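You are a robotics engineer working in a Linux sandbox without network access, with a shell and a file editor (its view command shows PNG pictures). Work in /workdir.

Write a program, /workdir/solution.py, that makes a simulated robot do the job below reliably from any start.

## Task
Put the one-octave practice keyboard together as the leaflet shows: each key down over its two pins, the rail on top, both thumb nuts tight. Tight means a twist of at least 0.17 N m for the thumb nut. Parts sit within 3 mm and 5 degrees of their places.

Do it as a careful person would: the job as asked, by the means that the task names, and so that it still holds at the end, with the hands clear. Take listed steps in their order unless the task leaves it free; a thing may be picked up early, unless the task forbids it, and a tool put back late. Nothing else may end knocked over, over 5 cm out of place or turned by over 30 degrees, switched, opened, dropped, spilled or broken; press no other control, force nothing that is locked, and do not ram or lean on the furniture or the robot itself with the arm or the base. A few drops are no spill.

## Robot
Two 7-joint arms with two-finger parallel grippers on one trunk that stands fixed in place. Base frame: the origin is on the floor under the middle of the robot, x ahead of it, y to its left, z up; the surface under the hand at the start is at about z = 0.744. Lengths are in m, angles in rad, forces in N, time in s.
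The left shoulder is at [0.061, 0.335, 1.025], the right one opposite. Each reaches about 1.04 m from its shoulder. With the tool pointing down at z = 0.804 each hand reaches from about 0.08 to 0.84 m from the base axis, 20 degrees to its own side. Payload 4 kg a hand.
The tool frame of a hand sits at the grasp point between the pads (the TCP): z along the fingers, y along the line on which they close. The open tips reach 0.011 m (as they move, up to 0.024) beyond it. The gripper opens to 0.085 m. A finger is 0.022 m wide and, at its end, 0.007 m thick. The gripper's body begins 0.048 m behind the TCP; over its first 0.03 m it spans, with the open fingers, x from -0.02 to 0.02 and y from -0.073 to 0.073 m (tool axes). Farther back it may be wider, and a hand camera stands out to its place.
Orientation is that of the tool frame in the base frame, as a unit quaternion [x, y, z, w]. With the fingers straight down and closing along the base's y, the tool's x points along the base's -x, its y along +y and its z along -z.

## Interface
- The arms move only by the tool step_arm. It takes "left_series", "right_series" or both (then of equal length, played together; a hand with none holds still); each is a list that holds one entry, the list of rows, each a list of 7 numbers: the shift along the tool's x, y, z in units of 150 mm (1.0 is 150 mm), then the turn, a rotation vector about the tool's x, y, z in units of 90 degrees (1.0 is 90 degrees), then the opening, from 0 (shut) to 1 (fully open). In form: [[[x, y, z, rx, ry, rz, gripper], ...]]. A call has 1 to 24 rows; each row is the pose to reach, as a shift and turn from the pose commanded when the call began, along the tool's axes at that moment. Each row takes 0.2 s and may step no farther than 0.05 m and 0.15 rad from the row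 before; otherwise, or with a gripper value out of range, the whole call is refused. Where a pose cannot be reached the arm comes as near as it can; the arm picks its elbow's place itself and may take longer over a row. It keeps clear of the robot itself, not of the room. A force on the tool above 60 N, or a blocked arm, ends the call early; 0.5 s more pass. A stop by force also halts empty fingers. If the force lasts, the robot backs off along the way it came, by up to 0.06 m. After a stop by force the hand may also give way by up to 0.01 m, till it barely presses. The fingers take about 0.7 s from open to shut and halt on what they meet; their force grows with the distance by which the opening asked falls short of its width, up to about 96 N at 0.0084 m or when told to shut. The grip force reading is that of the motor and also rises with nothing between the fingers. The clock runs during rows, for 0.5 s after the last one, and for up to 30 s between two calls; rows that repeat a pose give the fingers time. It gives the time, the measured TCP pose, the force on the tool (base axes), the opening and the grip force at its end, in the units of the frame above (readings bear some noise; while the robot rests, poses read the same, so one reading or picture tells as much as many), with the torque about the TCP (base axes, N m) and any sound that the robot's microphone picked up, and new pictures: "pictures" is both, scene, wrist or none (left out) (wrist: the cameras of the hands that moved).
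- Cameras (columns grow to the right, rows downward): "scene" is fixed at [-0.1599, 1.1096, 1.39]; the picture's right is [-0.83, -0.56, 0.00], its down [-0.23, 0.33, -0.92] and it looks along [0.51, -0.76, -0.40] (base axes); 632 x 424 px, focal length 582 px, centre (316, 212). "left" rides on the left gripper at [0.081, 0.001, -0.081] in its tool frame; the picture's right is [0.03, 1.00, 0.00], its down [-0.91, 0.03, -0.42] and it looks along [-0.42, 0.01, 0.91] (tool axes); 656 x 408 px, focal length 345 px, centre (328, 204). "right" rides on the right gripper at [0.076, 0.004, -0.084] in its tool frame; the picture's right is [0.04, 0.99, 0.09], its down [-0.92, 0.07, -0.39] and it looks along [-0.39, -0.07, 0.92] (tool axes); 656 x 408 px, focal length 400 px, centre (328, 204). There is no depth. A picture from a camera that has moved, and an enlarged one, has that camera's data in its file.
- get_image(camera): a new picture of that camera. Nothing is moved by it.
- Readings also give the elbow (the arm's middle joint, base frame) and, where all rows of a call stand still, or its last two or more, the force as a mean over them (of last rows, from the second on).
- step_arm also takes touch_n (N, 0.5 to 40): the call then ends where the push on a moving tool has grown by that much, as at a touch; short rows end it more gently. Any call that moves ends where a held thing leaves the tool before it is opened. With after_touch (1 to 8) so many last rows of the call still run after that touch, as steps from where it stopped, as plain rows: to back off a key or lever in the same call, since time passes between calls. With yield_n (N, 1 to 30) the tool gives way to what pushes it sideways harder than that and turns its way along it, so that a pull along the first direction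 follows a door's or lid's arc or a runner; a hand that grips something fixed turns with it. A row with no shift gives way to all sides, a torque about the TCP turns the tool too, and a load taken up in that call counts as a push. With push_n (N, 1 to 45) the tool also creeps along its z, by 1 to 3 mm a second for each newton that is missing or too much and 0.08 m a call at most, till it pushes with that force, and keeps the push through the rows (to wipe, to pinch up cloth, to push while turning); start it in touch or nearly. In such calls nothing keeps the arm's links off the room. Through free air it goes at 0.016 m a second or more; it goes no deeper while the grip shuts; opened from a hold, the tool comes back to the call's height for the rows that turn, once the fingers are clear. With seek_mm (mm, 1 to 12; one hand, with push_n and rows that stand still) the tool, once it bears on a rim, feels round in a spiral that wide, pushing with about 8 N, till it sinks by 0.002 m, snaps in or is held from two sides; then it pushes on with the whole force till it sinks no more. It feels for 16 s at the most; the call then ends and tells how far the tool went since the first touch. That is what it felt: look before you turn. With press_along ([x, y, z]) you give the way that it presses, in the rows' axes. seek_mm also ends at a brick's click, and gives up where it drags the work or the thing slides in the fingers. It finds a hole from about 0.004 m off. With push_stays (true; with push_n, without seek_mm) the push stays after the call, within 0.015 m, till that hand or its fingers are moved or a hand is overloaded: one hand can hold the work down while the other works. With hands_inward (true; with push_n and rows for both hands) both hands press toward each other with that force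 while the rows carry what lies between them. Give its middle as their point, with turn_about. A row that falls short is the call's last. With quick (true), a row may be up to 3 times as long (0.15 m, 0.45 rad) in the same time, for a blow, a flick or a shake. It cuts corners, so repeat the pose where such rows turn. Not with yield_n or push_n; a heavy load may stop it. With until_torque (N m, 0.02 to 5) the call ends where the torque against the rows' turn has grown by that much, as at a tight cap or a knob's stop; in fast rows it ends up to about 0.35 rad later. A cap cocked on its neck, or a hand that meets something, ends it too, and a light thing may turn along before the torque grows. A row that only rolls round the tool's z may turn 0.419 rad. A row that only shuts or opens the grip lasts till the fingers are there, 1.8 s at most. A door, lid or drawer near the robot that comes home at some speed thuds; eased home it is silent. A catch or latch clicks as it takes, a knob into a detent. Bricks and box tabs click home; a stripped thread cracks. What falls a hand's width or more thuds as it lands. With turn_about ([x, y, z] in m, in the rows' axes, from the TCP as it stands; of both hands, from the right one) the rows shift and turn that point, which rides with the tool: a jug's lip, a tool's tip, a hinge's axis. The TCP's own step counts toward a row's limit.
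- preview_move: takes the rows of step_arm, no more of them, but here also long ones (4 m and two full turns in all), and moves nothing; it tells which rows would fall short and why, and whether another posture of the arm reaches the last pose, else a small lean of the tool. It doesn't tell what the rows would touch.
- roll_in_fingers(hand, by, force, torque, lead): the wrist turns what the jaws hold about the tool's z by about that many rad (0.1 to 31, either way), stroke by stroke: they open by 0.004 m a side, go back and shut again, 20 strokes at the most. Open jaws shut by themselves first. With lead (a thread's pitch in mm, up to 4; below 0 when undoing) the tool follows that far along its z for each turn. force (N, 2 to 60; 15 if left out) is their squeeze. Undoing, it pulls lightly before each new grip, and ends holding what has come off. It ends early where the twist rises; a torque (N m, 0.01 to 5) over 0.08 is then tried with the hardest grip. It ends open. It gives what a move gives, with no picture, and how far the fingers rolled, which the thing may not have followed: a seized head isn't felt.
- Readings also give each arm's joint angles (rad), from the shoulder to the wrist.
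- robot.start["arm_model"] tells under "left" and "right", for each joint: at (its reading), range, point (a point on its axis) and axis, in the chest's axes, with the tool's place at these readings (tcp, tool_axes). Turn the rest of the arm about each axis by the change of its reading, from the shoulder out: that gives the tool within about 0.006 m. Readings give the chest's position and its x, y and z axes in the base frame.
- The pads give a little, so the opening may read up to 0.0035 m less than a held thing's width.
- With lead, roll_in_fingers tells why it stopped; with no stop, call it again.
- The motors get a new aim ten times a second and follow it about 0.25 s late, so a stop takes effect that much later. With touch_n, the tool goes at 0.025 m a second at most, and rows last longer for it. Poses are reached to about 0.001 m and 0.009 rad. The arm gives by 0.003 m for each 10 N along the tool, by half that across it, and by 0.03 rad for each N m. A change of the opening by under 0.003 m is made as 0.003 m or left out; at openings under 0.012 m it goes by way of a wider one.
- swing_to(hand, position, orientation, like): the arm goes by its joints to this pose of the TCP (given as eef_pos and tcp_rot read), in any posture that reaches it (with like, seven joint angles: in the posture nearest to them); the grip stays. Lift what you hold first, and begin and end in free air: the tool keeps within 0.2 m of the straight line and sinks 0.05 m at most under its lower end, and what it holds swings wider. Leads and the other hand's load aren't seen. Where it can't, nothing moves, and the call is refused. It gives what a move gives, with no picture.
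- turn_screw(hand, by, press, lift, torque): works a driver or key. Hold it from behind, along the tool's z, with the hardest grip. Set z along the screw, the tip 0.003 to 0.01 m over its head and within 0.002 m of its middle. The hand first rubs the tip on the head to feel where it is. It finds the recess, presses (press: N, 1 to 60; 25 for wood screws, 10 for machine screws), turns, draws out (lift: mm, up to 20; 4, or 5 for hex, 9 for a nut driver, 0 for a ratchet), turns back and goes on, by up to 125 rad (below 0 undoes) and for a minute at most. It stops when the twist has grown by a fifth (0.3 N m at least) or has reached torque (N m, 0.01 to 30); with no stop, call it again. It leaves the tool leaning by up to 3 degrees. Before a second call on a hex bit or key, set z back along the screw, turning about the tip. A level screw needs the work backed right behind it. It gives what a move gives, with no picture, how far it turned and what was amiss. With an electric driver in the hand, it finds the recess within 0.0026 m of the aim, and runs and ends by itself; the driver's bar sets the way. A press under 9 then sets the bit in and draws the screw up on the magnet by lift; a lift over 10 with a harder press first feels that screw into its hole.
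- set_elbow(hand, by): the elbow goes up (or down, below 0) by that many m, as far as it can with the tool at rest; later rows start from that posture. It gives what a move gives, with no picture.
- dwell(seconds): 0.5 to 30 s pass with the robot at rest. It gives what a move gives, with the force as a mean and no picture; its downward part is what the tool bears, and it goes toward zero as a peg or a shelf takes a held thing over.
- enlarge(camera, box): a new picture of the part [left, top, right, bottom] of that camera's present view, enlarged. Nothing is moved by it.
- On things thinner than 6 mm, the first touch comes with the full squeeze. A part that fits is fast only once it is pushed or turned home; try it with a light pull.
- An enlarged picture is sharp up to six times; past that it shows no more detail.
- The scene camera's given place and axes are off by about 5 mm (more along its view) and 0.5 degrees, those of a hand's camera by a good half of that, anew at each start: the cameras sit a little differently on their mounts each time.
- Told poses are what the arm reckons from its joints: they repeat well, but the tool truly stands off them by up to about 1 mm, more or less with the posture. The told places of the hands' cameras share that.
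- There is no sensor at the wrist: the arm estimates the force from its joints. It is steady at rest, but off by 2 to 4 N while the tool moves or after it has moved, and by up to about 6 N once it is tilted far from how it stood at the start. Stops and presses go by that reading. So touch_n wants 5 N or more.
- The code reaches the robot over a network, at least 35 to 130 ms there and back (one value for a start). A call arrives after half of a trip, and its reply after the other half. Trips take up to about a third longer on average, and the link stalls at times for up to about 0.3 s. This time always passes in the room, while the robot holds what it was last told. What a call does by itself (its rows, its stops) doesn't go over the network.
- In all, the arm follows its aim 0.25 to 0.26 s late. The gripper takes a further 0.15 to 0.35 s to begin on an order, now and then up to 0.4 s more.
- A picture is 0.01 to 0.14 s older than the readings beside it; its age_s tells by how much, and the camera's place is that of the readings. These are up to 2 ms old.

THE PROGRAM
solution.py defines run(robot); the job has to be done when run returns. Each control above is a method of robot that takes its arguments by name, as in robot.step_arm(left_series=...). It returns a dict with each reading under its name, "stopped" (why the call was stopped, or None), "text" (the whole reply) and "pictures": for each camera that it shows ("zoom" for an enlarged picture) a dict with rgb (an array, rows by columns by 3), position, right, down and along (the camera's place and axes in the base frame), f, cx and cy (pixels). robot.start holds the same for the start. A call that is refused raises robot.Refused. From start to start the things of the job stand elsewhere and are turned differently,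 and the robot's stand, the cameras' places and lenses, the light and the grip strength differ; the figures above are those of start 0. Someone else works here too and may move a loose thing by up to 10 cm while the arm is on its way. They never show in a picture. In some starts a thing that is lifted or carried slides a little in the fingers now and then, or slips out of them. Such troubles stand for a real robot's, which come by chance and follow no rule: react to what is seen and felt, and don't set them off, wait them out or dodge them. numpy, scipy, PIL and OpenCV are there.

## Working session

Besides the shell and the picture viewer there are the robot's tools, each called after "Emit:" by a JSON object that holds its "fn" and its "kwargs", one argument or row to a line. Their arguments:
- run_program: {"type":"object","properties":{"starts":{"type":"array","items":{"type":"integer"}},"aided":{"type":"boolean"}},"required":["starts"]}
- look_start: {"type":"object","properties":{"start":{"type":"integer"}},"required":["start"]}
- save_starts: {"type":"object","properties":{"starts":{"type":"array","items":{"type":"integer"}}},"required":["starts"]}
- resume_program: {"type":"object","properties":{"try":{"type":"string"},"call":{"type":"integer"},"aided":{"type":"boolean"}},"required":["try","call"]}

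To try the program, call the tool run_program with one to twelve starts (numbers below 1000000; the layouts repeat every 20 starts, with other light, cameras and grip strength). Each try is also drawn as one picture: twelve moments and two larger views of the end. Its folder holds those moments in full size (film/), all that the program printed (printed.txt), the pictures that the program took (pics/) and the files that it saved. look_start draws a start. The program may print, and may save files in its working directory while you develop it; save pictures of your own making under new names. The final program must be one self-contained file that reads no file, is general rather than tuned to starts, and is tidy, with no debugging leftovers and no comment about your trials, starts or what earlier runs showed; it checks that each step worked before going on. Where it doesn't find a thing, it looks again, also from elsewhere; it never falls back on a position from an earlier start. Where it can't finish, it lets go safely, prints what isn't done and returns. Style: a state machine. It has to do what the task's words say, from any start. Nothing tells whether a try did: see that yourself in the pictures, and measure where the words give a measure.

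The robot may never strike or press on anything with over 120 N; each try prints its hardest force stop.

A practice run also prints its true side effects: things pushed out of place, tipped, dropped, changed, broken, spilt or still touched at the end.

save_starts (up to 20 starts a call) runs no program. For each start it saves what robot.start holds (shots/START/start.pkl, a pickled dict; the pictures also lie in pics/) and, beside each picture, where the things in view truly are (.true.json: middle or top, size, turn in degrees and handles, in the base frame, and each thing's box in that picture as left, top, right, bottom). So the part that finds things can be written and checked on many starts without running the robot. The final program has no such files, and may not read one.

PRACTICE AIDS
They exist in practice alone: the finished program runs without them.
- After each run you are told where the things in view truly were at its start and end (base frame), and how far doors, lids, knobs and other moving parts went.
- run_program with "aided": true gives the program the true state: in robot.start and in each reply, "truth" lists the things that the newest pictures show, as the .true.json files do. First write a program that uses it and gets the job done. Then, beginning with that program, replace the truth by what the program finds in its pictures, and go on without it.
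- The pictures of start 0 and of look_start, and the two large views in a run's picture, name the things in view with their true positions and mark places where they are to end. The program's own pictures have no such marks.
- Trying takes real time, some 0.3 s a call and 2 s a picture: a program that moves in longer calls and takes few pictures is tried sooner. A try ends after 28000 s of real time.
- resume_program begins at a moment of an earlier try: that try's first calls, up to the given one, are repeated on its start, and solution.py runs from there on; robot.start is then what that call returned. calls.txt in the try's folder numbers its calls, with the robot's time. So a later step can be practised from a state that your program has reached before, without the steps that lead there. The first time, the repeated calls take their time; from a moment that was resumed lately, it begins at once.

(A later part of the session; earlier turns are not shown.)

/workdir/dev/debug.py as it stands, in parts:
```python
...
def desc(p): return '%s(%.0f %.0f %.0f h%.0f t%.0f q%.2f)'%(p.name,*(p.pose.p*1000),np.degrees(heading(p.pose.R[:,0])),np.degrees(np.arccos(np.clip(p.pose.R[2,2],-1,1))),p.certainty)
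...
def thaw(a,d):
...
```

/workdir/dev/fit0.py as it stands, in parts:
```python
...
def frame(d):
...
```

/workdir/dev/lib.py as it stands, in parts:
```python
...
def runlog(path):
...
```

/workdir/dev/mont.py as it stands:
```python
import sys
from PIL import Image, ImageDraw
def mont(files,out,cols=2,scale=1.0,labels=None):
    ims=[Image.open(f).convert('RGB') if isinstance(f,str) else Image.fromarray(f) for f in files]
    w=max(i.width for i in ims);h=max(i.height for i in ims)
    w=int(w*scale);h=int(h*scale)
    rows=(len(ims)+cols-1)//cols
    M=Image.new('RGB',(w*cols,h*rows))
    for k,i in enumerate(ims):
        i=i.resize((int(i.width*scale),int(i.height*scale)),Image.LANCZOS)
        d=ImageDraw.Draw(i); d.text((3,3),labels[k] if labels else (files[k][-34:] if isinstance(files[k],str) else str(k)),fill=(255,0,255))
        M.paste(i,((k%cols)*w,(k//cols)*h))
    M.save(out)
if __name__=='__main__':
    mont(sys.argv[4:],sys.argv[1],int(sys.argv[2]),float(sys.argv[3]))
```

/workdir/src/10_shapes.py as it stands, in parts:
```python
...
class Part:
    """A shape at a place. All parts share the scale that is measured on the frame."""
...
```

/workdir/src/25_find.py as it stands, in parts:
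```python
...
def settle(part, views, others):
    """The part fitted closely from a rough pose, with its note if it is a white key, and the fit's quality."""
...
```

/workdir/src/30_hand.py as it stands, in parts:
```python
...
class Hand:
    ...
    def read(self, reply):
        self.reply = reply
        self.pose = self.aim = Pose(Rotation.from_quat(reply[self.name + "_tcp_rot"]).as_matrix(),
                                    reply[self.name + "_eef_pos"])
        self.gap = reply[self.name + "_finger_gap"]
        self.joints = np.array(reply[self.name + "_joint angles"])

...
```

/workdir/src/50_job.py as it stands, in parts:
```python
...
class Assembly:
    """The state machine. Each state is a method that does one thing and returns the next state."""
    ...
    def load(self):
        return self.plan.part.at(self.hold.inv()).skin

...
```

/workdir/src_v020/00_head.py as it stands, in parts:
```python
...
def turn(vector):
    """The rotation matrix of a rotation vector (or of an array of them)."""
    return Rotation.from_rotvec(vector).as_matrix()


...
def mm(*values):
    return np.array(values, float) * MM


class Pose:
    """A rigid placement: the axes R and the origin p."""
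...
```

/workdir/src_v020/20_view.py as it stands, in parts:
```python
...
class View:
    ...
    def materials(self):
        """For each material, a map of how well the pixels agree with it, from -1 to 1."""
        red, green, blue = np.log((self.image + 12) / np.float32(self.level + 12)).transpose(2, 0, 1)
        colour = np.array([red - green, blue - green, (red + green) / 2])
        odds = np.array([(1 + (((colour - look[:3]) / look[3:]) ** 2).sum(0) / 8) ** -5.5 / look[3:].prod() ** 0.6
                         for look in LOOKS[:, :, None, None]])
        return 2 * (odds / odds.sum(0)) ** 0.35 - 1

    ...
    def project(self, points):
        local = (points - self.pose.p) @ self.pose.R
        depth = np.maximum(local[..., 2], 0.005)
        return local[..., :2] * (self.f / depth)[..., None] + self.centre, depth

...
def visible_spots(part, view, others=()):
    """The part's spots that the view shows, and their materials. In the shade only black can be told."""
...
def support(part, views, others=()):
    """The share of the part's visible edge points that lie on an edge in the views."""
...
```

```bash
cd /workdir && cat src/50_job.py
```

```text
# ----------------------------------------------------------------------------------------- the job

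Step = namedtuple("Step", "title name seats guide_top")
State = Enum("State", "CALIBRATE SURVEY CHOOSE TAKE HAND_OVER SET_DOWN SEAT CHECK PRESS TIGHTEN WITHDRAW RECOVER END")
ROUGH_TABLE = 0.744
CARRY_HEIGHT = 0.092
NUT_TORQUE = 0.4
NUT_PITCH = 1.0
SETBACKS_PER_STEP = 8
BEYOND_DOUBT = 0.77


def leaflet(scale):
    """The steps in the leaflet's order. A step's seats are equal poses of its part on the frame."""
    def seats(x, y, z, yaws=(0,)):
        return [Pose(turn(Z * yaw), mm(x, y, z) * scale) for yaw in yaws]

    steps = []
    for note, seat in WHITE_SEATS.items():
        steps.append(Step(f"key {note}", note, seats(0, PIN_Y[seat], BED), PIN_TOP))
        if note not in "CF":
            steps.append(Step(f"black key left of {note}", "black", seats(0, PIN_Y[seat - 1], BED), PIN_TOP))
    steps.append(Step("rail", "rail", seats(STUD_X, 0, CHEEK_TOP, (-np.pi / 2, np.pi / 2)), STUD_TOP))
    for side, y in (("right", -STUD_Y), ("left", STUD_Y)):
        steps.append(Step(f"{side} thumb nut", "nut", seats(STUD_X, y, THREAD_TOP, np.arange(12) * np.pi / 6), STUD_TOP))
    return steps


def misfit(part, seat):
    """How far the part's ends are off a seat (in the base frame): along it, across it and upward."""
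    ends = np.outer(part.shape.boxes[0, :, 0] * part.scale, X)
    offsets = (seat.inv() @ part.pose)(ends) - ends
    if part.name == "nut":
        offsets[:, :2] = offsets.mean(0)[:2]
    return np.abs(offsets).max(0)


class Assembly:
    """The state machine. Each state is a method that does one thing and returns the next state."""

    def __init__(self, robot):
        self.robot = robot
        self.hands = [Hand(robot, "left"), Hand(robot, "right")]
        self.frame = self.level = None
        self.steps = leaflet(1.0)
        self.done, self.setbacks = 0, 0
        self.loose, self.released = [], False
        self.plan = self.next_plan = self.first_hold = self.hold = self.rest = self.last_seen = None

    def run(self):
        state = State.CALIBRATE
        while state is not State.END:
            state = self.advance(state)
        if self.done < len(self.steps):
            print("Not done:", ", ".join(step.title for step in self.steps[self.done:]))

    def advance(self, state):
        try:
            return getattr(self, state.name.lower())()
        except (Setback, self.robot.Refused) as setback:
            print(f"{self.step.title}, {state.name}: {setback}")
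            if isinstance(setback, Slip):
                self.last_seen = self.plan.hand.pose.p
            self.setbacks += 1
            return State.RECOVER if self.setbacks <= SETBACKS_PER_STEP + 2 else State.END

    @property
    def step(self):
        return self.steps[min(self.done, len(self.steps) - 1)]

    def other(self, hand):
        return self.hands[hand is self.hands[0]]

    # Moving about and looking

    def raised(self, tool, load):
        """The pose lifted so far that the fingers and the load (points in the tool frame) pass over everything."""
        lowest = tool(np.r_[load, [[0, 0, 0.032]]])[:, 2].min()
        return tool.shifted(Z * max(0, self.frame.pose.p[2] + CARRY_HEIGHT - lowest))

    def cross(self, hand, goal, load):
        """Goes up and over to the goal, or to above it if it is low.

        The tool turns round only while it points down, and keeps in front of the leaflet.
        """
        start, end = self.raised(hand.aim, load), self.raised(goal, load)
        first, last = (self.raised(plumb(pose), load) if pose.R[2, 2] > -0.5 else pose for pose in (start, end))
        sweeps = len(load) > 0 and first.R[:, 0] @ last.R[:, 0] < 0.7
        detour = []
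        for pose in (first, last):
            x, _, z = self.frame.pose.inv()(pose.p)
            too_far = x + 0.04 if sweeps else x - 0.05
            if too_far > 0.02 and z < 0.27:
                detour.append(pose.shifted(-self.frame.pose.R[:, 0] * too_far))
        hand.go(start, stride=0.015)
        hand.go(*(pose for pose in (first, *detour, last) if pose not in (start, end)), end)

    def travel(self, hand, goal, load=np.zeros((0, 3))):
        try:
            self.cross(hand, goal, load)
        except Stuck:
            hand.unwind()
            self.cross(hand, goal, load)

    def park(self, hand):
        if np.linalg.norm(hand.pose.p - hand.home.p) > 0.02:
            self.travel(hand, hand.home)
        if hand.wound_up:
            hand.unwind()

    def make_way_for(self, hand):
        self.park(self.other(hand))
        if hand.wound_up:
            self.park(hand)

    def look(self, hand, target, distance=0.37, yaw=0.0, pitch=-0.3):
        """A view of the target, with the camera at that yaw from the frame's; none if it is out of reach."""
        pose = hand.viewpoint(target, distance, heading(self.frame.pose.R[:, 0]) + yaw, pitch)
        if pose is None:
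            return []
        self.make_way_for(hand)
        self.travel(hand, hand.aim)
        hand.opening = WIDEST
        self.travel(hand, pose)
        return [hand.snap()]

    def track_frame(self, views, others=()):
        """Measures the frame's place anew, and tells whether the views show it."""
        for spread in (0, 3, 15, 15, 40, 40, 40, 60, 60, 60):
            frame = self.frame
            if spread:
                frame, _ = search(frame, views, (spread, spread, 0, 0, 0, 4 * spread), others, rounds=10)
            guess = Pose(turn(Z * heading(frame.pose.R[:, 0])), [*frame.pose.p[:2], self.level])
            frame = fit(frame, views, (2, 1.5, 1, 0.7, 0.5), (3, 3, 1, 1.5, 1.5, 20), others, guess)
            if support(frame, views, others) > 0.6:
                self.frame = frame
                return True
        return False

    def in_seat(self, part, step):
        limits = mm(2.5, 2.5, 7.5) if step.name == "nut" else mm(2.5, 1.7, 1.7)
        return any((misfit(part, self.frame.pose @ seat) < limits).all() for seat in step.seats)

    def missing(self, certainty=0.0):
        known = Counter(part.name for part in self.loose if part.certainty >= certainty)
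        return Counter(step.name for step in self.steps[self.done:]) - known

    def scan(self, place):
        """Looks at a place from three sides and renews what is known to lie there; gives doubtful sightings."""
        x, y, _ = self.frame.pose.inv()(place) / MM
        hand = self.hands[int(place[1] < 0.03)]
        x, y = RANDOM.normal((x, y), 15 * (self.setbacks > 1))
        views = sum((self.look(hand, self.frame.point(x + dx, y + dy * hand.side, 25))
                     for dx, dy in ((-45, -88), (70, 0), (-45, 88))), [])
        if not views:
            return []
        if abs(y) < 250:
            self.track_frame(views, self.loose)
            part, _ = self.measure_seated(self.step, views, self.frame)
            if self.released and self.in_seat(part, self.step) and quality(part, views, [self.frame]) > 0.6:
                self.loose.append(part)
                return []
        faint, hints = [], []
        for part in [part for part in self.loose if in_sight(part, views, self.frame)]:
            refitted = fit(part, views, (1, 1, 1), (1, 1, 1, 10, 10, 10), [self.frame])
            value = quality(refitted, views, [self.frame])
            if value < sure_from(part) or part.certainty < BEYOND_DOUBT:
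                self.loose.remove(part)
                if value > sure_from(part) - 0.1:
                    faint.append(part)
        for names in (list(STICKER_HUE), ["black"], ["rail"], ["nut"]):
            wanted = sum(self.missing(BEYOND_DOUBT)[name] for name in names)
            if wanted:
                sure, doubtful = find_parts("D" if "D" in names else names[0], self.frame, views, self.loose, wanted + 1)
                self.loose += sure
                hints += doubtful[:1]
        self.loose += [part for part in faint if not any(part.overlaps(thing, 0.15) for thing in self.loose)]
        return hints

    # States

    def calibrate(self):
        """Finds the frame, and views it from all round with each hand to calibrate the cameras."""
        for hand in self.hands:
            hand.camera.error = Pose()
            hand.go(Pose(hand.aim.R, [*hand.aim.p[:2], hand.home.p[2]]), hand.home)
        hand = self.hands[0]
        for x, y in ((0.5, 0.07), (0.62, 0.1), (0.4, 0.1), (0.5, 0.28), (0.45, -0.12)):
            hand.go(hand.viewpoint(np.array([x, y, ROUGH_TABLE + 0.025]), 0.42, 0))
            view = hand.snap()
            self.frame = find_frame(view, ROUGH_TABLE)
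            if support(self.frame, [view]) > 0.6:
                break
        else:
            raise Setback("the frame is not in sight")
        views, sightings = [view], [self.frame]
        for hand in self.hands:
            middle = self.frame.point(-20, 0, 25)
            away = heading(middle - hand.shoulder) - heading(self.frame.pose.R[:, 0])
            for distance, yaw, pitch in ((0.32, -2 * hand.side, 0.35), (0.27, 0, -0.2), (0.32, 2 * hand.side, 0.35)):
                for view in self.look(hand, middle, distance, away + yaw, pitch):
                    seen = max((sight_frame(self.frame, view) for _ in range(2)), key=lambda seen: support(seen, [view]))
                    if support(seen, [view]) > 0.55:
                        views.append(view)
                        sightings.append(seen)
        self.frame = calibrate(views, sightings)
        if len(views) < 6 or min(support(self.frame, [view]) for view in views) < 0.5:
            raise Setback("the views of the frame do not agree")
        self.level, self.steps = self.frame.pose.p[2], leaflet(self.frame.scale)
        return State.SURVEY

    def survey(self):
        """Looks round, first where the part was last, then ever farther off, until all parts are known."""
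        places = [self.frame.point(x, y, 0) for x, y in (
            (-20, 200), (-20, 430), (-20, -200), (-20, -430), (-20, 0), (220, -400), (220, 400),
            (0, -640), (0, 640), (-170, -300), (-170, 300), (-170, 0), (130, 0), (240, -620), (240, 620))]
        if self.last_seen is not None:
            places = sorted(places + [self.last_seen], key=lambda place: np.linalg.norm(place - self.last_seen))
        hints, followed = [], 0
        for count in itertools.count():
            hints = [part for part in hints if self.missing()[part.name]]
            if not self.missing() or not places:
                break
            if hints and followed < 4 and (count >= 4 or self.last_seen is not None):
                places.insert(0, hints.pop(0).skin.mean(0))
                followed += 1
            hints += self.scan(places.pop(0))
        self.last_seen = None
        return State.CHOOSE

    def choose(self):
        """Decides which part to take for this step, with which hand and how."""
        step, variety = self.step, 0.15 * self.setbacks ** 1.5
        parts = [part for part in self.loose if part.name == step.name]
        if not parts:
            self.setbacks += 3
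            raise Setback("the part is not to be found")
        for part in parts:
            if self.in_seat(part, step):
                self.loose.remove(part)
                return self.seated()
        on_frame = [part for part in parts if box_distance(
            self.frame.pose.inv()(part.skin) * [1, 1, 0], self.frame.shape.boxes[:1]).min() <= 0]
        choices = [(part, [thing for thing in self.loose if thing is not part]) for part in on_frame or parts]
        plans = [plan_direct(part, step.seats, self.hands, self.frame, others, variety) for part, others in choices]
        self.next_plan = self.rest = None
        if any(plans):
            self.plan = min(filter(None, plans), key=lambda plan: plan.cost - 40 * plan.part.pose.p[2] - plan.part.certainty)
            return State.TAKE
        for part, others in choices:
            grips = nut_grips(part, np.arange(-20, 21) * 0.15) if part.name == "nut" else bar_grips(part, range(4), -0.062)
            for plan in itertools.islice(ways_to_take(part, grips, self.hands, [self.frame] + others, variety), 150):
                if part.name == "nut":
                    self.rest = plan_tip_over(plan, self.frame, others)
                else:
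                    self.next_plan = plan_hand_over(plan, self.other(plan.hand), step.seats, self.frame)
                if self.rest or self.next_plan:
                    self.plan = plan
                    return State.TAKE
        self.loose.remove(parts[0])
        self.last_seen = parts[0].pose.p
        raise Setback("there is no way to grip the part")

    def close_in(self, plan, side_view, others):
        """From a little way off, looks whether the part is where expected, then moves in and grips it."""
        hand = plan.hand
        view = hand.snap()
        part = refine(plan.part, [side_view, view], others)
        if support(part, [view], others) < 0.6 or colour_match(part, [view], others) < 0.55:
            raise Setback("the part is no longer where it was")
        tool = part.pose @ plan.taking
        hand.feel(tool @ Pose(p=-Z * 0.022))
        if hand.feel(tool) > 0.003:
            raise Setback("the fingers met something on their way to the part")
        if not hand.squeeze(plan.grip.width):
            hand.set_fingers(plan.opening)
            raise Setback("the fingers did not close on the part")
        self.plan = plan
        self.hold = self.first_hold = plan.grip.tool @ Pose(p=tool.inv()(hand.pose.p) * [1, 0, 1])

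    def take(self):
        """Looks at the part from close by, grips it and lifts it."""
        plan, hand = self.plan, self.plan.hand
        self.make_way_for(hand)
        self.loose.remove(plan.part)
        self.last_seen = plan.part.pose.p
        hover = plan.part.pose @ plan.taking @ Pose(p=-Z * 0.04)
        hand.opening = plan.opening
        self.travel(hand, min((hover @ Pose(p=Y * aside) for aside in (-0.04, 0.04)), key=hand.stretch))
        side_view = hand.snap()
        hand.go(Pose(hover.R, [*hover.p[:2], max(hover.p[2], hand.aim.p[2])]))
        hand.feel(hover)
        self.close_in(plan, side_view, [self.frame] + self.loose)
        self.travel(hand, hand.aim, self.load())
        return State.HAND_OVER if self.next_plan else State.SET_DOWN if self.rest else State.SEAT

    def load(self):
        return self.plan.part.at(self.hold.inv()).skin

    def hand_over(self):
        """Passes the part to the other hand, which takes it by its top."""
        giving, taking = self.plan, self.next_plan
        self.travel(giving.hand, taking.part.pose @ giving.grip.tool, self.load())
        view = giving.hand.snap()
        self.measure_grip(view)
        taking = taking._replace(part=taking.part.at(giving.hand.pose @ self.hold.inv()))
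        hover = taking.part.pose @ taking.taking @ Pose(p=-Z * 0.04)
        taking.hand.opening = taking.opening
        self.travel(taking.hand, hover @ Pose(p=-Z * 0.12))
        try:
            taking.hand.go(hover, stride=0.015)
            self.close_in(taking, view, [])
        except Setback:
            taking.hand.move(hover @ Pose(p=-Z * 0.12), stride=0.015)
            raise
        self.next_plan = None
        giving.hand.set_fingers(giving.grip.width + 0.016)
        giving.hand.go(giving.hand.aim @ Pose(p=-Z * 0.14), stride=0.015)
        self.park(giving.hand)
        return State.SEAT

    def set_down(self):
        """Lowers the part until it touches and lets go: at its place of rest or, as a last resort, where it is."""
        hand, grip = self.plan.hand, self.plan.grip
        if self.setbacks <= SETBACKS_PER_STEP + 1:
            self.travel(hand, self.rest @ self.hold, self.load())
        hand.feel(hand.aim.shifted(Z * (self.level - 0.003 - hand.aim(self.load())[:, 2].min())), force=6)
        hand.set_fingers(grip.width + 0.008)
        self.last_seen = hand.pose.p
        hand.go(hand.aim @ Pose(p=-Z * 0.03), stride=0.01)
        return State.RECOVER

    def measure_grip(self, view):
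        """Measures how the part lies in the fingers, where it may have slid, and gives it."""
        expected, as_gripped = self.plan.part.at(view.tool @ self.hold.inv()), view.tool @ self.first_hold.inv()
        jaws = np.abs(self.hold.R[:, 1])
        leeway = (0.4, 0.4, 0.4, 15, 15, 15) if expected.name == "nut" else (2, 2, 2, 20, 20, 20)
        fits = []
        for slide in (0, 2, 5, 5, 10, 10):
            part = expected
            if slide:
                part, _ = search(part, [view], np.r_[slide * (1.05 - jaws), slide * 25 * (jaws + 0.05)], rounds=7)
            part = fit(part, [view], (1.5, 1.5, 1, 1, 0.7, 0.5), leeway, guess=as_gripped)
            fits.append((support(part, [view]) - 0.02 * (slide > 0), part))
            value, part = max(fits, key=lambda entry: entry[0])
            if value > 0.78 and slide:
                break
        if value < 0.55:
            raise Setback("the part does not show in the fingers")
        self.hold = part.pose.inv() @ view.tool
        return part

    def seated_tool(self):
        return self.frame.pose @ self.plan.seat @ self.hold

    def seat(self):
        """Lines the part up above its pins or studs, lowers it over them and lets go."""
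        hand, step = self.plan.hand, self.step
        rise = step.guide_top * MM * self.frame.scale - self.plan.seat.p[2]
        self.travel(hand, self.seated_tool(), self.load())
        for attempt in range(10):
            view = hand.snap()
            part = self.measure_grip(view)
            if not self.track_frame([view], [part]):
                raise Setback("the frame is not where it was")
            above = self.seated_tool().shifted(Z * (rise + 0.005))
            if np.linalg.norm(above.p - hand.aim.p) > 0.002:
                hand.go(Pose(above.R, [*above.p[:2], max(above.p[2], hand.aim.p[2])]))
                if hand.feel(above) > 0.003:
                    raise Setback("something is in the way above the frame")
                continue
            hand.go(above)
            if self.lower(rise):
                hand.set_fingers(self.plan.grip.width + 0.005)
                self.last_seen, self.released = hand.pose.p, True
                hand.go(hand.aim.shifted(Z * 0.06), stride=0.012)
                return State.CHECK
            hand.go(Pose(hand.aim.R, [*hand.aim.p[:2], above.p[2]]), stride=0.01)
        raise Setback("the part does not go down")

    def lower(self, rise):
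        """Lowers the part as far as the fingers can go, and tells whether it went there."""
        hand, tool = self.plan.hand, self.seated_tool()
        up = release_height(tool, self.plan.grip.width, self.frame)
        if up is None:
            raise Setback("the fingers have no room at the seat")
        if self.step.name == "nut":
            if hand.feel(tool.shifted(Z * up), force=6) > 0.003:
                hand.play([hand.aim] * 3, push_n=8, seek_mm=2.5, press_along=(-Z @ hand.aim.R).tolist())
            return hand.pose.p[2] - tool.p[2] < up + 0.0035
        if hand.feel(tool.shifted(Z * max(up, rise - 0.012)), force=7) > 0.003:
            return False
        self.measure_grip(hand.snap())
        if np.linalg.norm(self.seated_tool().minus(tool) * [1, 1, 1, 0.05, 0.05, 0.05]) > 0.003:
            return False
        return hand.feel(tool.shifted(Z * up), force=9) < 0.005

    def measure_seated(self, step, views, frame):
        """The part of that step as the views show it on its pins or studs, and the fit's support."""
        part = Part(step.name, frame.pose @ step.seats[0], frame.scale)
        lifted, _ = search(part, views, (0.5, 0.3, 6, 0, 0 if step.name == "nut" else 30, 0), [frame], rounds=5)
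        fits = [fit(start, views, (1.5, 1, 1, 0.7), (1, 0.7, 3, 10, 10, 5), [frame]) for start in (part, lifted)]
        return max(((part, support(part, views, [frame]) - 0.03 * k) for k, part in enumerate(fits)), key=lambda e: e[1])

    def check(self):
        """Looks whether the part sits in its place."""
        view = self.plan.hand.snap()
        self.track_frame([view], [Part(self.step.name, self.frame.pose @ self.plan.seat, self.frame.scale)])
        part, value = self.measure_seated(self.step, [view], self.frame)
        if value > 0.55 and self.in_seat(part, self.step):
            return self.seated()
        if value > 0.55 and self.setbacks < 2 and self.step.name != "nut":
            self.setbacks += 1
            return State.PRESS
        raise Setback("the part does not show in its place")

    def press(self):
        """Presses a part that has stuck on its pins down with the shut fingers."""
        hand = self.plan.hand
        hand.set_fingers(0)
        hand.feel(self.seated_tool().shifted(Z * 0.005))
        hand.go(hand.aim.shifted(Z * 0.06), stride=0.012)
        hand.set_fingers(0.02)
        return State.CHECK

    def seated(self):
        return State.TIGHTEN if self.step.name == "nut" else self.step_done(self.step.seats[0])

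    def step_done(self, seat):
        shape = self.frame.shape.joined(SHAPES[self.step.name], Pose(seat.R, seat.p / self.frame.scale))
        self.frame = Part("frame", self.frame.pose, self.frame.scale, shape)
        self.done, self.setbacks, self.last_seen, self.released = self.done + 1, 0, None, False
        return State.WITHDRAW if self.done == len(self.steps) else State.CHOOSE

    def tighten(self):
        """Takes the nut on its stud from straight above and turns it until the twist holds."""
        frame, stud = self.frame, self.step.seats[0]
        hand = min(self.hands, key=lambda hand: np.linalg.norm(frame.pose(stud.p) - hand.shoulder))
        width = 2 * NUT_RADIUS * MM * frame.scale
        grip = Pose(facing_down(0), Z * ((COLLAR + 2) * MM * frame.scale + fingertip(width)))
        home = Pose(p=[*stud.p[:2], (CHEEK_TOP + RAIL_TOP) * MM * frame.scale])
        self.make_way_for(hand)
        self.last_seen = frame.pose(stud.p)
        hand.opening = width + 0.011
        self.travel(hand, frame.pose @ stud @ grip)
        view = hand.snap()
        self.track_frame([view], [Part("nut", frame.pose @ stud, frame.scale)])
        nut, _ = self.measure_seated(self.step, [view], self.frame)
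        height = np.clip(nut.pose.p[2] - self.frame.pose.p[2], home.p[2], stud.p[2])
        tool = self.frame.pose @ Pose(p=[*stud.p[:2], height]) @ grip
        hand.go(tool.shifted(Z * 0.02))
        if hand.feel(tool) > 0.003:
            raise Setback("the fingers met something on their way to the nut")
        for _ in range(8):
            hand.read(self.robot.roll_in_fingers(hand=hand.name, by=14, force=20, torque=NUT_TORQUE, lead=NUT_PITCH))
            still_up = hand.pose.p[2] - (self.frame.pose @ home @ grip).p[2]
            twisted = "rose to the torque" in (hand.reply["stopped"] or "")
            if still_up < -0.004 or hand.gap < width or twisted and hand.reply["fingers rolled"] < 0.12:
                break
        hand.set_fingers(width + 0.011)
        hand.go(hand.aim.shifted(Z * 0.04), stride=0.012)
        view = hand.snap()
        self.track_frame([view], [Part("nut", self.frame.pose @ home, frame.scale)])
        nut, value = self.measure_seated(self.step._replace(seats=[home]), [view], self.frame)
        if not twisted or value < 0.5 or misfit(nut, self.frame.pose @ home).max() > 0.002:
            raise Setback("the nut is not tight on the rail")
        return self.step_done(home)

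    def withdraw(self):
        """Takes both hands clear of the work."""
        for hand in self.hands:
            self.park(hand)
        return State.END

    def recover(self):
        """After a setback: sets down what is held, draws the hands back and starts the step afresh."""
        if self.level is None:
            return State.CALIBRATE if self.setbacks < 4 else State.END
        for hand in self.hands:
            if not hand.gripping and hand.pose.p[2] < self.level + 0.1:
                hand.move(hand.aim @ Pose(p=-Z * 0.03), stride=0.01)
        if self.plan and self.plan.hand.gripping:
            self.park(self.other(self.plan.hand))
            self.rest = free_place(self.plan.part, self.plan.hand, self.hold, self.frame, self.loose)
            return State.SET_DOWN
        return State.SURVEY if self.setbacks <= SETBACKS_PER_STEP else State.WITHDRAW
```

```bash
cd /workdir && cat dev/debug.py dev/final.py dev/build.sh dev/lib.py dev/ed.py dev/exp8.py; ls dev runs
```

```text
import pickle,time,os,traceback,warnings
warnings.filterwarnings('ignore','Gimbal')
np.set_printoptions(precision=2,suppress=True,linewidth=200)
RESUME=None
HOOK=None
SETB=[0];MAXSETB=5
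LOG=[];TXT=[];NOW=[0,0]
def note(*a): TXT.append('%4d %6.1f '%tuple(NOW)+' '.join(str(x) for x in a))
def mark(*P): LOG[-1]['parts']+=[(p.name,p.pose.R,p.pose.p,p.scale) for p in P]
def desc(p): return '%s(%.0f %.0f %.0f h%.0f t%.0f q%.2f)'%(p.name,*(p.pose.p*1000),np.degrees(heading(p.pose.R[:,0])),np.degrees(np.arccos(np.clip(p.pose.R[2,2],-1,1))),p.certainty)
class Spy:
    def __init__(s,r): s.r=r;s.start=r.start;s.Refused=r.Refused
    def __getattr__(s,n):
        def f(**k):
            r=getattr(s.r,n)(**k);NOW[0]+=1;NOW[1]=r.get('time_s',NOW[1])
            ex=[l for l in r['text'].split('\n') if not l.startswith(('left','right','chest','time','stop','truth','pic','the pic'))]
            if r['stopped'] or n!='step_arm' or (ex and not r['pictures']): note('   ',n,(r['stopped'] or '')[:110],ex,[r.get(h+'_eef_pos') for h in('left','right') if h+'_series' in k or k.get('hand')==h])
            return r
        return f
def wrapm(cls,name,after):
    old=getattr(cls,name)
    def f(s,*a,**k):
        b=dict(s.__dict__);r=old(s,*a,**k);after(s,r,b,*a,**k);return r
    setattr(cls,name,f)
STATE=['']
def _snap(s,v,b):
    p=s.reply['pictures'][s.name];LOG.append(dict(tag=STATE[0],hand=s.name,pic=p,gap=s.gap,parts=[],truth=s.reply.get('truth')));v.n=len(LOG)-1
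wrapm(Hand,'snap',_snap)
wrapm(Hand,'play',lambda s,r,b,P,**k: r or s.reply['stopped'] or note('    SHORT',s.name,P[-1].p,s.pose.minus(P[-1])*1000,s.reply[s.name+'_joint angles']))
wrapm(Hand,'squeeze',lambda s,r,b,w: note('    squeeze pic',len(LOG)-1,'%.1f'%(w*1000),s.gap,s.reply[s.name+'_finger_force'],s.reply[s.name+'_contact_force']))
wrapm(Assembly,'measure_grip',lambda s,r,b,v: (mark(r),note('    grip pic',v.n,s.hold.minus(s.plan.grip.tool)*1000,'%.2f'%support(r,[v]))))
wrapm(Assembly,'track_frame',lambda s,r,b,V,o=(): (mark(s.frame),note('    frame pic',V[-1].n,r,s.frame.pose.minus(b['frame'].pose)*1000,'%.2f'%support(s.frame,V,o))))
wrapm(Assembly,'measure_seated',lambda s,r,b,st,V,f: (mark(r[0]),note('    seated pic',V[-1].n,st.name,misfit(r[0],f.pose@st.seats[0])*1000,(f.pose@st.seats[0]).inv()(r[0].pose.p)*1000,'%.2f col %.2f'%(r[1],_cm(r[0],V,[f])))))
wrapm(Assembly,'scan',lambda s,r,b,p,*a: (mark(*s.loose),note('    scan pic',len(LOG)-1,p,'new',*[desc(q) for q in s.loose if q not in b['loose']],'gone',*[desc(q) for q in b['loose'] if q not in s.loose],'hints',*[desc(q) for q in r])))
wrapm(Assembly,'lower',lambda s,r,b,*a: note('    lower',r,s.plan.hand.pose.minus(s.seated_tool())*1000,s.plan.hand.reply[s.plan.hand.name+'_contact_force']))
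_cm=colour_match
def colour_match(part,views,others,required=()):
    r=_cm(part,views,others,required)
    if not required: mark(part);note('    close pic',views[0].n,desc(part),'sup %.2f col %.2f'%(support(part,views,others),r))
    return r
_rf=refine
def refine(part,views,others):
    r=_rf(part,views,others);LOG[views[0].n]['parts'].append((r.name,r.pose.R,r.pose.p,r.scale));note('    refine',r.pose.minus(part.pose)*1000,'%.2f'%support(r,views[:1],others));return r
def _plan(p): return '%s %s cost %.2f x %.0f rot %s slant %.2f open %.1f'%(desc(p.part),p.hand.name,p.cost,p.grip.middle[0]*1000,Rotation.from_matrix(p.grip.tool.R@np.diag([1,-1,-1])).as_euler('XZY').round(2),np.linalg.norm(p.taking.minus(p.grip.tool)[3:]),p.opening*1000)
wrapm(Assembly,'choose',lambda s,r,b: r is State.TAKE and note('    plan',_plan(s.plan),'THEN '+_plan(s.next_plan) if s.next_plan else '','TIP' if s.rest else ''))
def P2(p): return None if p is None else (p.R,p.p)
def freeze(a,state):
    pl=lambda p: p and (p.cost,(p.part.name,P2(p.part.pose)),a.hands.index(p.hand),(P2(p.grip.tool),p.grip.middle,p.grip.width),P2(p.taking),p.opening,P2(p.seat))
    return dict(state=state.name,frame=a.frame and (P2(a.frame.pose),a.frame.scale),level=a.level,done=a.done,setbacks=a.setbacks,loose=[(p.name,P2(p.pose)) for p in a.loose],plan=pl(a.plan),next_plan=pl(a.next_plan),rest=P2(a.rest),hold=P2(a.hold),last_seen=a.last_seen,hands=[(P2(h.camera.mount),P2(h.camera.error),h.opening,h.gripping) for h in a.hands])
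def thaw(a,d):
    Q=lambda p: p and Pose(*p);k=d['frame'][1];a.frame=Part('frame',Q(d['frame'][0]),k);a.steps=leaflet(k)
    for i in range(d['done']): a.step_done(a.step.seats[0].shifted(Z*(-.005 if a.step.name=='nut' else 0)))
    a.level,a.setbacks,a.last_seen,a.rest=d['level'],d['setbacks'],d['last_seen'],Q(d['rest']);a.loose=[Part(n,Q(p),k) for n,p in d['loose']]
    def pl(p):
        if not p:return None
        part=Part(p[1][0],Q(p[1][1]),k);part=([q for q in a.loose if np.allclose(q.pose.p,part.pose.p)]+[part])[0]
        return Plan(p[0],part,a.hands[p[2]],Grip(Q(p[3][0]),*p[3][1:]),Q(p[4]),p[5],Q(p[6]))
    a.plan,a.next_plan=pl(d['plan']),pl(d['next_plan']);a.hold=a.first_hold=Q(d.get('hold')) or a.plan and a.plan.grip.tool
    for p in a.loose:p.certainty=.85
    for h,(m,e,o,g) in zip(a.hands,d['hands']): h.camera.mount,h.camera.error,h.opening,h.gripping=Q(m),Q(e),o,g
    return State[d['state']]
def run(robot):
    snaps={}
    if RESUME:
        old=pickle.load(open('/workdir/runs/%s/out.pkl'%RESUME[0],'rb'));robot.start['pictures']=old['pictures'];NOW[0]=RESUME[1]
    a=Assembly(Spy(robot));state=thaw(a,old['snaps'][RESUME[1]]) if RESUME else State.CALIBRATE
    t0=time.time();c0=time.process_time()
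    try:
        while state is not State.END:
            if HOOK: state=HOOK(a,state)
            if state is State.END: break
            STATE[0]=state.name+' '+a.step.title;note(STATE[0],*[h.joints[[0,1,2,5,6]] for h in a.hands] if state.name in('SEAT','CHOOSE','HAND_OVER','SET_DOWN') else '');snaps.setdefault(NOW[0],freeze(a,state));n=a.setbacks
            state=a.advance(state)
            if a.setbacks>n: note('SETBACK');SETB[0]+=1
            if SETB[0]>MAXSETB: print('DEV ABORT');break
        print('DONE',a.done,'pics',len(LOG),'real %.0f cpu %.0f'%(time.time()-t0,time.process_time()-c0))
    finally:
        open('log.txt','w').write('\n'.join(TXT)+'\n')
        for e in LOG: e['pic']=dict(e['pic'],rgb=cv2.imencode('.png',e['pic']['rgb'])[1])
        pickle.dump(dict(log=LOG,snaps=snaps,start={k:v for k,v in robot.start.items() if k!='pictures'},pictures=robot.start['pictures'],cams={h.name:[P2(h.camera.mount),P2(h.camera.error)] for h in a.hands}),open('out.pkl','wb'))
def run(robot):
    Assembly(robot).run()
#!/bin/sh
cd /workdir; cat src/*.py $@ > solution.py; python -m py_compile solution.py; wc -l solution.py
import glob,sys,os,pickle,time
os.environ.setdefault('OPENBLAS_NUM_THREADS','1')
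sys.path.insert(0,'/workdir/dev')
for _f in sorted(glob.glob('/workdir/src/*.py')): exec(compile(open(_f).read(),_f,'exec'))
from data import *
from mont import mont
np.set_printoptions(precision=2,suppress=True,linewidth=170)
def setup(s):
    d=load(s);st=d['start'];cams={}
    for n in('left','right'):
        cams[n]=Camera(Pose(Rotation.from_quat(st[n+'_tcp_rot']).as_matrix(),st[n+'_eef_pos']).inv()@told_pose(st['pictures'][n]))
    V=[]
    for v in d['views']:
        w=View(v['pic'],cams[v['hand']],v['gap']);w.tag=v['tag'];w.hand=v['hand'];w.rgb=v['pic']['rgb'];V.append(w)
    T=[]
    for t in d['truth']:
        if not any(u['name']==t['name'] and np.linalg.norm(np.subtract(u['centre'],t['centre']))<.006 for u in T):T.append(t)
    return V,cams,T
def true_frame(T):
    t=[t for t in T if t['name']=='keyboard frame'][0];R=turn(Z*np.radians(t['yaw']+90));k=t['size'][1]/.280
    return Part('frame',Pose(R,np.array([*t['centre'][:2],t['foot_top_z'][0]])+R@mm(20.7,0,0)*k),k)
def draw(view,parts,k=2,mask=False,box=None):
    im=cv2.resize(view.rgb,None,fx=k,fy=k,interpolation=cv2.INTER_CUBIC)
    if mask:
        c,_=cv2.findContours(cv2.resize(view.free,None,fx=k,fy=k),cv2.RETR_LIST,cv2.CHAIN_APPROX_SIMPLE);cv2.drawContours(im,c,-1,(255,0,0),1)
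    for i,p in enumerate(parts):
        col=[(0,255,0),(255,0,255),(0,255,255),(255,0,0)][i%4]
        for u in view.project(visible_edges(p,view,parts)[0])[0]: cv2.circle(im,tuple(int(x) for x in ((u+.5)*k-.5)*16),int(8+4*k),col,-1,cv2.LINE_AA,4)
        u=view.project(p.pose.p)[0]*k
        if abs(u).max()<5000:cv2.putText(im,p.name,(int(u[0])+12,int(u[1])),0,.45,col,1)
    if box is not None: im=np.ascontiguousarray(im[int(box[1]*k):int(box[3]*k),int(box[0]*k):int(box[2]*k)])
    return im
def calibrated(s):
    V,cams,T=setup(s);c=pickle.load(open('/workdir/dev/cal.pkl','rb'))[s]
    for n in cams: cams[n].error=Pose(*c[1][n])
    for v in V: v.place()
    return V,cams,T,Part('frame',Pose(*c[0][:2]),c[0][2])
def true_part(t,k,name=None):
    off={'white key':17,'black key':-5.5,'key rail':0,'thumb nut':0}[t['name']]
    nm={'white key':'D','black key':'black','key rail':'rail','thumb nut':'nut'}[t['name']]
    R=turn(Z*np.radians(t['yaw']+(0 if nm=='rail' else 90)))
    return Part(name or nm,Pose(R,np.array(t['centre'])-Z*t['size'][2]/2+R@mm(off,0,0)*k),k)
def runlog(path):
    d=pickle.load(open('/workdir/runs/'+path+'/out.pkl','rb'));cams={}
    for n,(m,e) in d['cams'].items(): cams[n]=Camera(Pose(*m));cams[n].error=Pose(*e)
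    V=[]
    for e in d['log']:
        if e['pic']['rgb'].ndim<3: e['pic']['rgb']=cv2.imdecode(e['pic']['rgb'],1)
        v=View(e['pic'],cams[e['hand']],e['gap']);v.tag=e['tag'];v.hand=e['hand'];v.rgb=e['pic']['rgb'];v.truth=e.get('truth')
        v.parts=[Part(n,Pose(R,p),k) for n,R,p,k in e['parts']];V.append(v)
    return V
def sub(p,old,new):
    s=open(p).read();assert s.count(old)==1,(p,old,s.count(old));open(p,'w').write(s.replace(old,new))
def between(p,a,b,new):
    s=open(p).read();i=s.index(a);j=s.index(b,i);open(p,'w').write(s[:i]+new+s[j:])
HD,S,V,F,H,G,J=['/workdir/src/'+n+'.py' for n in '00_head 10_shapes 20_view 25_find 30_hand 40_grips 50_job'.split()]
def tr(h):
    T=h.reply.get('truth') or []
    n=min([t for t in T if t['name']=='thumb nut'],key=lambda t:np.linalg.norm(t['centre']-h.pose.p),default=None)
    f=[t for t in T if t['name']=='keyboard frame']
    return (n and (n['yaw'],n['centre'][2]),f and f[0]['yaw'])
def tz(h): return h.reply[h.name+'_ft_torque'][2]
def HOOK(a,state):
    if state is State.CHOOSE and a.done==0: a.done=12
    if state is not State.TIGHTEN: return state
    self=a
    frame, stud = self.frame, self.step.seats[0]
    hand = min(self.hands, key=lambda hand: np.linalg.norm(frame.pose(stud.p) - hand.shoulder))
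    width = 2 * NUT_RADIUS * MM * frame.scale
    grip = Pose(facing_down(0), Z * ((COLLAR + 2) * MM * frame.scale + fingertip(width)))
    self.make_way_for(hand)
    hand.opening = width + 0.011
    self.travel(hand, frame.pose @ stud @ grip)
    view = hand.snap()
    self.track_frame([view], [Part("nut", frame.pose @ stud, frame.scale)])
    tool = self.frame.pose @ stud @ grip
    hand.go(tool.shifted(Z * 0.02));hand.feel(tool)
    for _ in range(5):
        hand.read(self.robot.roll_in_fingers(hand=hand.name, by=14, force=15, lead=NUT_PITCH))
        print('RIF',hand.reply['stopped'],hand.reply['fingers rolled'],hand.pose.p[2]-tool.p[2],tz(hand),hand.joints[6],NOW)
        if hand.reply['stopped']: break
    hand.opening=hand.gap
    hand.snap();print('open',tz(hand),tr(hand))
    for rnd in range(5):
        hand.opening=0;hand.play([hand.aim]*6,pictures='wrist');print(' shut',tz(hand),tr(hand),hand.gap,hand.reply[hand.name+'_finger_force'],'%.1f'%np.degrees(heading(hand.pose.R[:,0])))
        out=[]
        for k in range(3+rnd):
            g=hand.aim@Pose(turn(Z*.05));hand.play([g]*4,**({'pictures':'wrist'}));hand.aim=g
            out.append('%.2f/%s/%.1f'%(tz(hand),tr(hand)[0][0],np.degrees(heading(hand.pose.R[:,0]))))
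        print('   ',*out)
        hand.opening=width+.008;hand.play([hand.aim]*4);hand.play([hand.aim]*3,pictures='wrist');print(' open',tz(hand),tr(hand),'%.1f'%np.degrees(heading(hand.pose.R[:,0])))
    return State.END
dev:
ba0.py
base0.py
build.sh
cal.pkl
crop.py
data.py
debug.py
ed.py
exp1.py
exp2.py
exp3.py
exp4.py
exp5.py
exp6.py
exp7.py
exp8.py
final.py
fit0.pkl
fit0.py
geo0.py
lab.npy
lay.py
lg.sh
lib.py
mont.py
parts.pkl
show.py
survey_run.py
t_board.py
t_cal.py
t_close.py
t_col.py
t_find.py
t_ho.py
t_lab.py
t_mat.py
t_nut.py
t_plan.py
t_w.py
t_x.py

runs:
002_start1
003_start0
005_start0
006_start0
007_start0
007_start15
008_start0
008_start1
008_start10
008_start11
008_start2
008_start3
008_start4
008_start5
008_start6
008_start7
008_start8
008_start9
009_start12
009_start13
009_start14
009_start15
009_start16
009_start17
009_start18
009_start19
009_start40
009_start42
010_start11
010_start3
011_start11
012_start11
013_start11
014_start11
015_start11
016_start11
016_start12
016_start2
016_start6
017_start2
018_start2
019_start11
020_start13
020_start14
020_start15
020_start18
020_start3
020_start42
020_start5
020_start9
021_start42
022_start100
022_start101
022_start104
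022_start107
022_start108
022_start110
022_start111
022_start116
022_start117
022_start119
023_start101
023_start110
023_start116
```

```bash
cd /workdir && cat dev/t_find.py dev/t_plan.py dev/t_board.py dev/data.py dev/lg.sh; cp -r src src_v023
```

```text
exec(open('dev/lib.py').read())
KIND={'white key':'w','black key':'b','key rail':'r','thumb nut':'n'}
def kind(p): return 'w' if p.name in STICKER_HUE else p.name[0]
def mid(p): b=p.shape.boxes*p.scale;return p.pose((b[:,0].min(0)+b[:,1].max(0))/2)
def true(p,T): return any(KIND.get(t['name'])==kind(p) and np.linalg.norm((mid(p)-t['centre'])*[1,1,.5])<.006 for t in T)
def one(s):
    V,cams,T,f=calibrated(s);txt='%d:'%s;L=[];t0=time.time()
    for name,hand,most in(('D','left',7),('black','right',5),('rail','right',1),('nut','right',2)):
        W=[v for v in V if v.hand==hand and v.tag in('survey','extra','find')]
        S,D=find_parts(name,f,W,L,most+1);L+=S;G=[p for p in S if true(p,T)]
        txt+=' | %s %d %.2f%s'%(name[0],len(G),min([p.certainty for p in G]+[1]),' MISS' if len(G)<most else '')
        for p in S+D[:1]:
            if p not in G and p.certainty>.5: txt+=' %s%.2f/t%.0f'%('t' if true(p,T) else 'FALSE' if p in S else 'f',p.certainty,np.degrees(np.arccos(np.clip(p.pose.R[2,2],-1,1))))
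    return txt+' %.0fs'%(time.time()-t0)
from multiprocessing import Pool
with Pool(2) as p:
    for t in p.imap(one,[int(a) for a in sys.argv[1:]] or STARTS):print(t,flush=True)
exec(open('dev/lib.py').read())
exec(open('dev/debug.py').read())
import types
def one(s):
    V,cams,T,f=calibrated(s);txt='%d:'%s;L=[];t=time.time()
    for name,hand,most in(('D','left',7),('black','right',5),('rail','right',1),('nut','right',2)):
        W=[v for v in V if v.hand==hand and v.tag in('survey','extra','find')]
        L+=find_parts(name,f,W,L,most)[0]
    txt+=' find %.0fs'%(time.time()-t);t=time.time()
    a=Assembly(types.SimpleNamespace(start=load(s)['start']));a.frame=f;a.steps=leaflet(f.scale);a.loose=L;a.level=f.pose.p[2]
    for i in range(15):
        try:
            a.choose();p=a.plan;a.loose.remove(p.part)
            if a.next_plan or p.cost>1.3: txt+='\n     '+a.step.title+TXT[-1][20:]
            elif p.cost>.3: txt+=' %s/%s %.1f'%(p.part.name,p.hand.name[0],p.cost)
        except Setback as e: txt+='\n     FAIL %s %s'%(a.step.title,e)
        a.step_done(a.step.seats[0])
    return txt+' plan %.0fs'%(time.time()-t)
from multiprocessing import Pool
with Pool(2) as p:
    for t in p.imap(one,[int(a) for a in sys.argv[1:]] or STARTS):print(t,flush=True)
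exec(open('/workdir/dev/lib.py').read())
for s in STARTS:
    V,cams,T,f=calibrated(s);o=[]
    for side,hand,nm in((1,'left','white key board'),(-1,'right','black key board')):
        W=[v for v in V if v.hand==hand and v.tag in('survey',)]
        t=[t for t in T if t['name']==nm]
        for w in (W[:3],W[-3:]):
            t0=time.time();b=find_board(side,f,w)
            if b is None: o.append('   -   ');continue
            e=(b.pose.p[:2]-t[0]['centre'][:2])*1000 if t else [np.nan]*2
            o.append('[%.0f %.0f s%.2f c%.2f]'%(*e,support(b,w,[f]),colour_match(b,w,[f])))
    print(s,*o,'%.1fs'%(time.time()-t0),len(W))
import glob,pickle
FILES={int(f.split('start')[1].split('/')[0]):f for f in glob.glob('/workdir/runs/00[89]_start*/out.pkl')}
def load(s): return pickle.load(open(FILES[s],'rb'))
STARTS=sorted(FILES)
#!/bin/sh
# lg.sh RUN from to : compact log between call numbers
awk -v a=${2:-0} -v b=${3:-99999} '$1>=a && $1<=b' /workdir/runs/$1/log.txt | sed -e 's/the force on the tool changed by as much as was asked.*l[i]* \[\]/TOUCH/; s/the twist at the wrist rose to the torque asked for/TQ/; s/  */ /g' | cut -c1-${4:-330}
```

```bash
cd /workdir && cat dev/t_x.py; cat > dev/t_111.py <<'E'
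exec(open('dev/lib.py').read())
exec(open('dev/debug.py').read())
import types
def state(run,call):
    d=pickle.load(open('runs/%s/out.pkl'%run,'rb'));st=dict(d['start'],pictures=d['pictures'])
    a=Assembly(types.SimpleNamespace(start=st));thaw(a,d['snaps'][call]);return a
if __name__=='__main__' and len(sys.argv)>1:
    V=runlog('022_start111');a=state('022_start111',186)
    for W in (V[48:51],V[57:60]):
      for roll in (1.15,-1.15):
        p=Part('F',Pose(turn(Z*.05)@turn(X*roll),mm(425,220,737)),a.frame.scale)
        p,q=settle(p,W,[a.frame]);print(desc(p),q,support(p,W,[a.frame]))
        if q>.45:
          for v in W:
            s,m=visible_spots(p,v,[a.frame]);c,r=np.rint(v.project(s)[0]).astype(int).T
            for k in set(m): print('  ',k,(m==k).sum(),((v.materials[:,r,c][:,m==k]+1)/2).mean(1),v.image[r,c][m==k].mean(0),v.level)
E
python dev/t_111.py 1
```

```text
exec(open('dev/lib.py').read())
ims=[];lab=[]
for s,h,i in ((19,'left',1),(18,'left',1),(16,'left',2),(14,'left',2),(12,'left',2),(13,'left',2),(17,'right',0),(3,'right',0),(4,'right',0),(1,'right',0),(14,'right',0),(40,'right',0)):
    V,cams,T,f=calibrated(s)
    ims.append([v for v in V if v.hand==h and v.tag=='survey'][i].rgb);lab.append(str(s))
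mont(ims,'pics/a.png',3,.95,lab)
B(427 229 744 h2 t86 q0.00) 0.5213001226937329 0.6851851851851852
   0 6 [0.66 0.04 0.05 0.32 0.32 0.09 0.77 0.06] [135.11 107.82  69.93] 167.702
   1 4 [0.67 0.7  0.47 0.49 0.23 0.1  0.22 0.33] [164.79 160.2  142.54] 167.702
   0 6 [0.31 0.01 0.02 0.18 0.23 0.07 0.98 0.03] [107.6   82.21  45.52] 164.63339
   1 4 [0.63 0.72 0.45 0.44 0.22 0.09 0.2  0.32] [163.72 160.74 143.26] 164.63339
   0 6 [0.32 0.01 0.02 0.17 0.24 0.07 0.98 0.03] [112.4   85.31  47.04] 167.61874
   1 4 [0.7  0.62 0.47 0.55 0.24 0.1  0.23 0.32] [159.83 155.07 136.68] 167.61874
F(425 220 737 h3 t66 q0.00) 0.5631884134737476 0.8443037974683544
   0 6 [0.56 0.01 0.03 0.26 0.32 0.08 0.86 0.05] [128.99  99.39  59.57] 167.702
   1 4 [0.69 0.58 0.51 0.59 0.24 0.11 0.25 0.34] [153.76 149.95 131.86] 167.702
   4 3 [0.02 0.   0.   0.   1.   0.01 0.09 0.  ] [204.47 170.55  35.65] 167.702
   0 6 [0.33 0.01 0.02 0.16 0.27 0.07 0.97 0.03] [115.7   86.61  46.75] 164.63339
   1 4 [0.7  0.52 0.47 0.62 0.24 0.11 0.26 0.32] [149.25 144.58 126.04] 164.63339
   4 3 [0.02 0.   0.   0.   1.   0.01 0.14 0.  ] [166.78 128.95  22.68] 164.63339
   0 6 [0.31 0.01 0.01 0.12 0.33 0.06 0.97 0.03] [124.57  91.81  46.99] 167.61874
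   1 4 [0.7  0.57 0.48 0.58 0.24 0.11 0.25 0.33] [155.7  151.19 132.7 ] 167.61874
   4 3 [0.05 0.   0.   0.01 0.98 0.02 0.35 0.01] [127.25  88.41  11.32] 167.61874
A(426 229 744 h3 t67 q0.00) 0.09447619566818007 0.5477308294209703
F(425 220 737 h3 t66 q0.00) 0.47520127630224707 0.8429319371727748
   0 6 [0.32 0.01 0.01 0.13 0.3  0.07 0.97 0.03] [126.56  93.89  49.25] 174.79099
   1 4 [0.71 0.48 0.48 0.65 0.24 0.11 0.26 0.32] [154.98 149.99 130.7 ] 174.79099
   4 3 [0.03 0.   0.   0.01 0.99 0.01 0.23 0.01] [157.15 112.38  17.55] 174.79099
   0 6 [0.35 0.01 0.01 0.13 0.35 0.07 0.96 0.03] [129.06  95.91  49.83] 170.76128
   1 4 [0.71 0.59 0.47 0.56 0.24 0.1  0.24 0.33] [161.14 156.44 137.4 ] 170.76128
   4 3 [0.06 0.   0.   0.02 0.93 0.03 0.55 0.02] [107.98  73.7    8.37] 170.76128
   0 6 [0.32 0.01 0.01 0.12 0.33 0.06 0.97 0.03] [117.22  86.68  44.17] 158.4249
   1 4 [0.69 0.54 0.51 0.61 0.24 0.11 0.25 0.34] [142.48 138.76 121.55] 158.4249
   4 3 [0.07 0.   0.   0.02 0.85 0.04 0.7  0.02] [90.11 59.34  5.11] 158.4249
```

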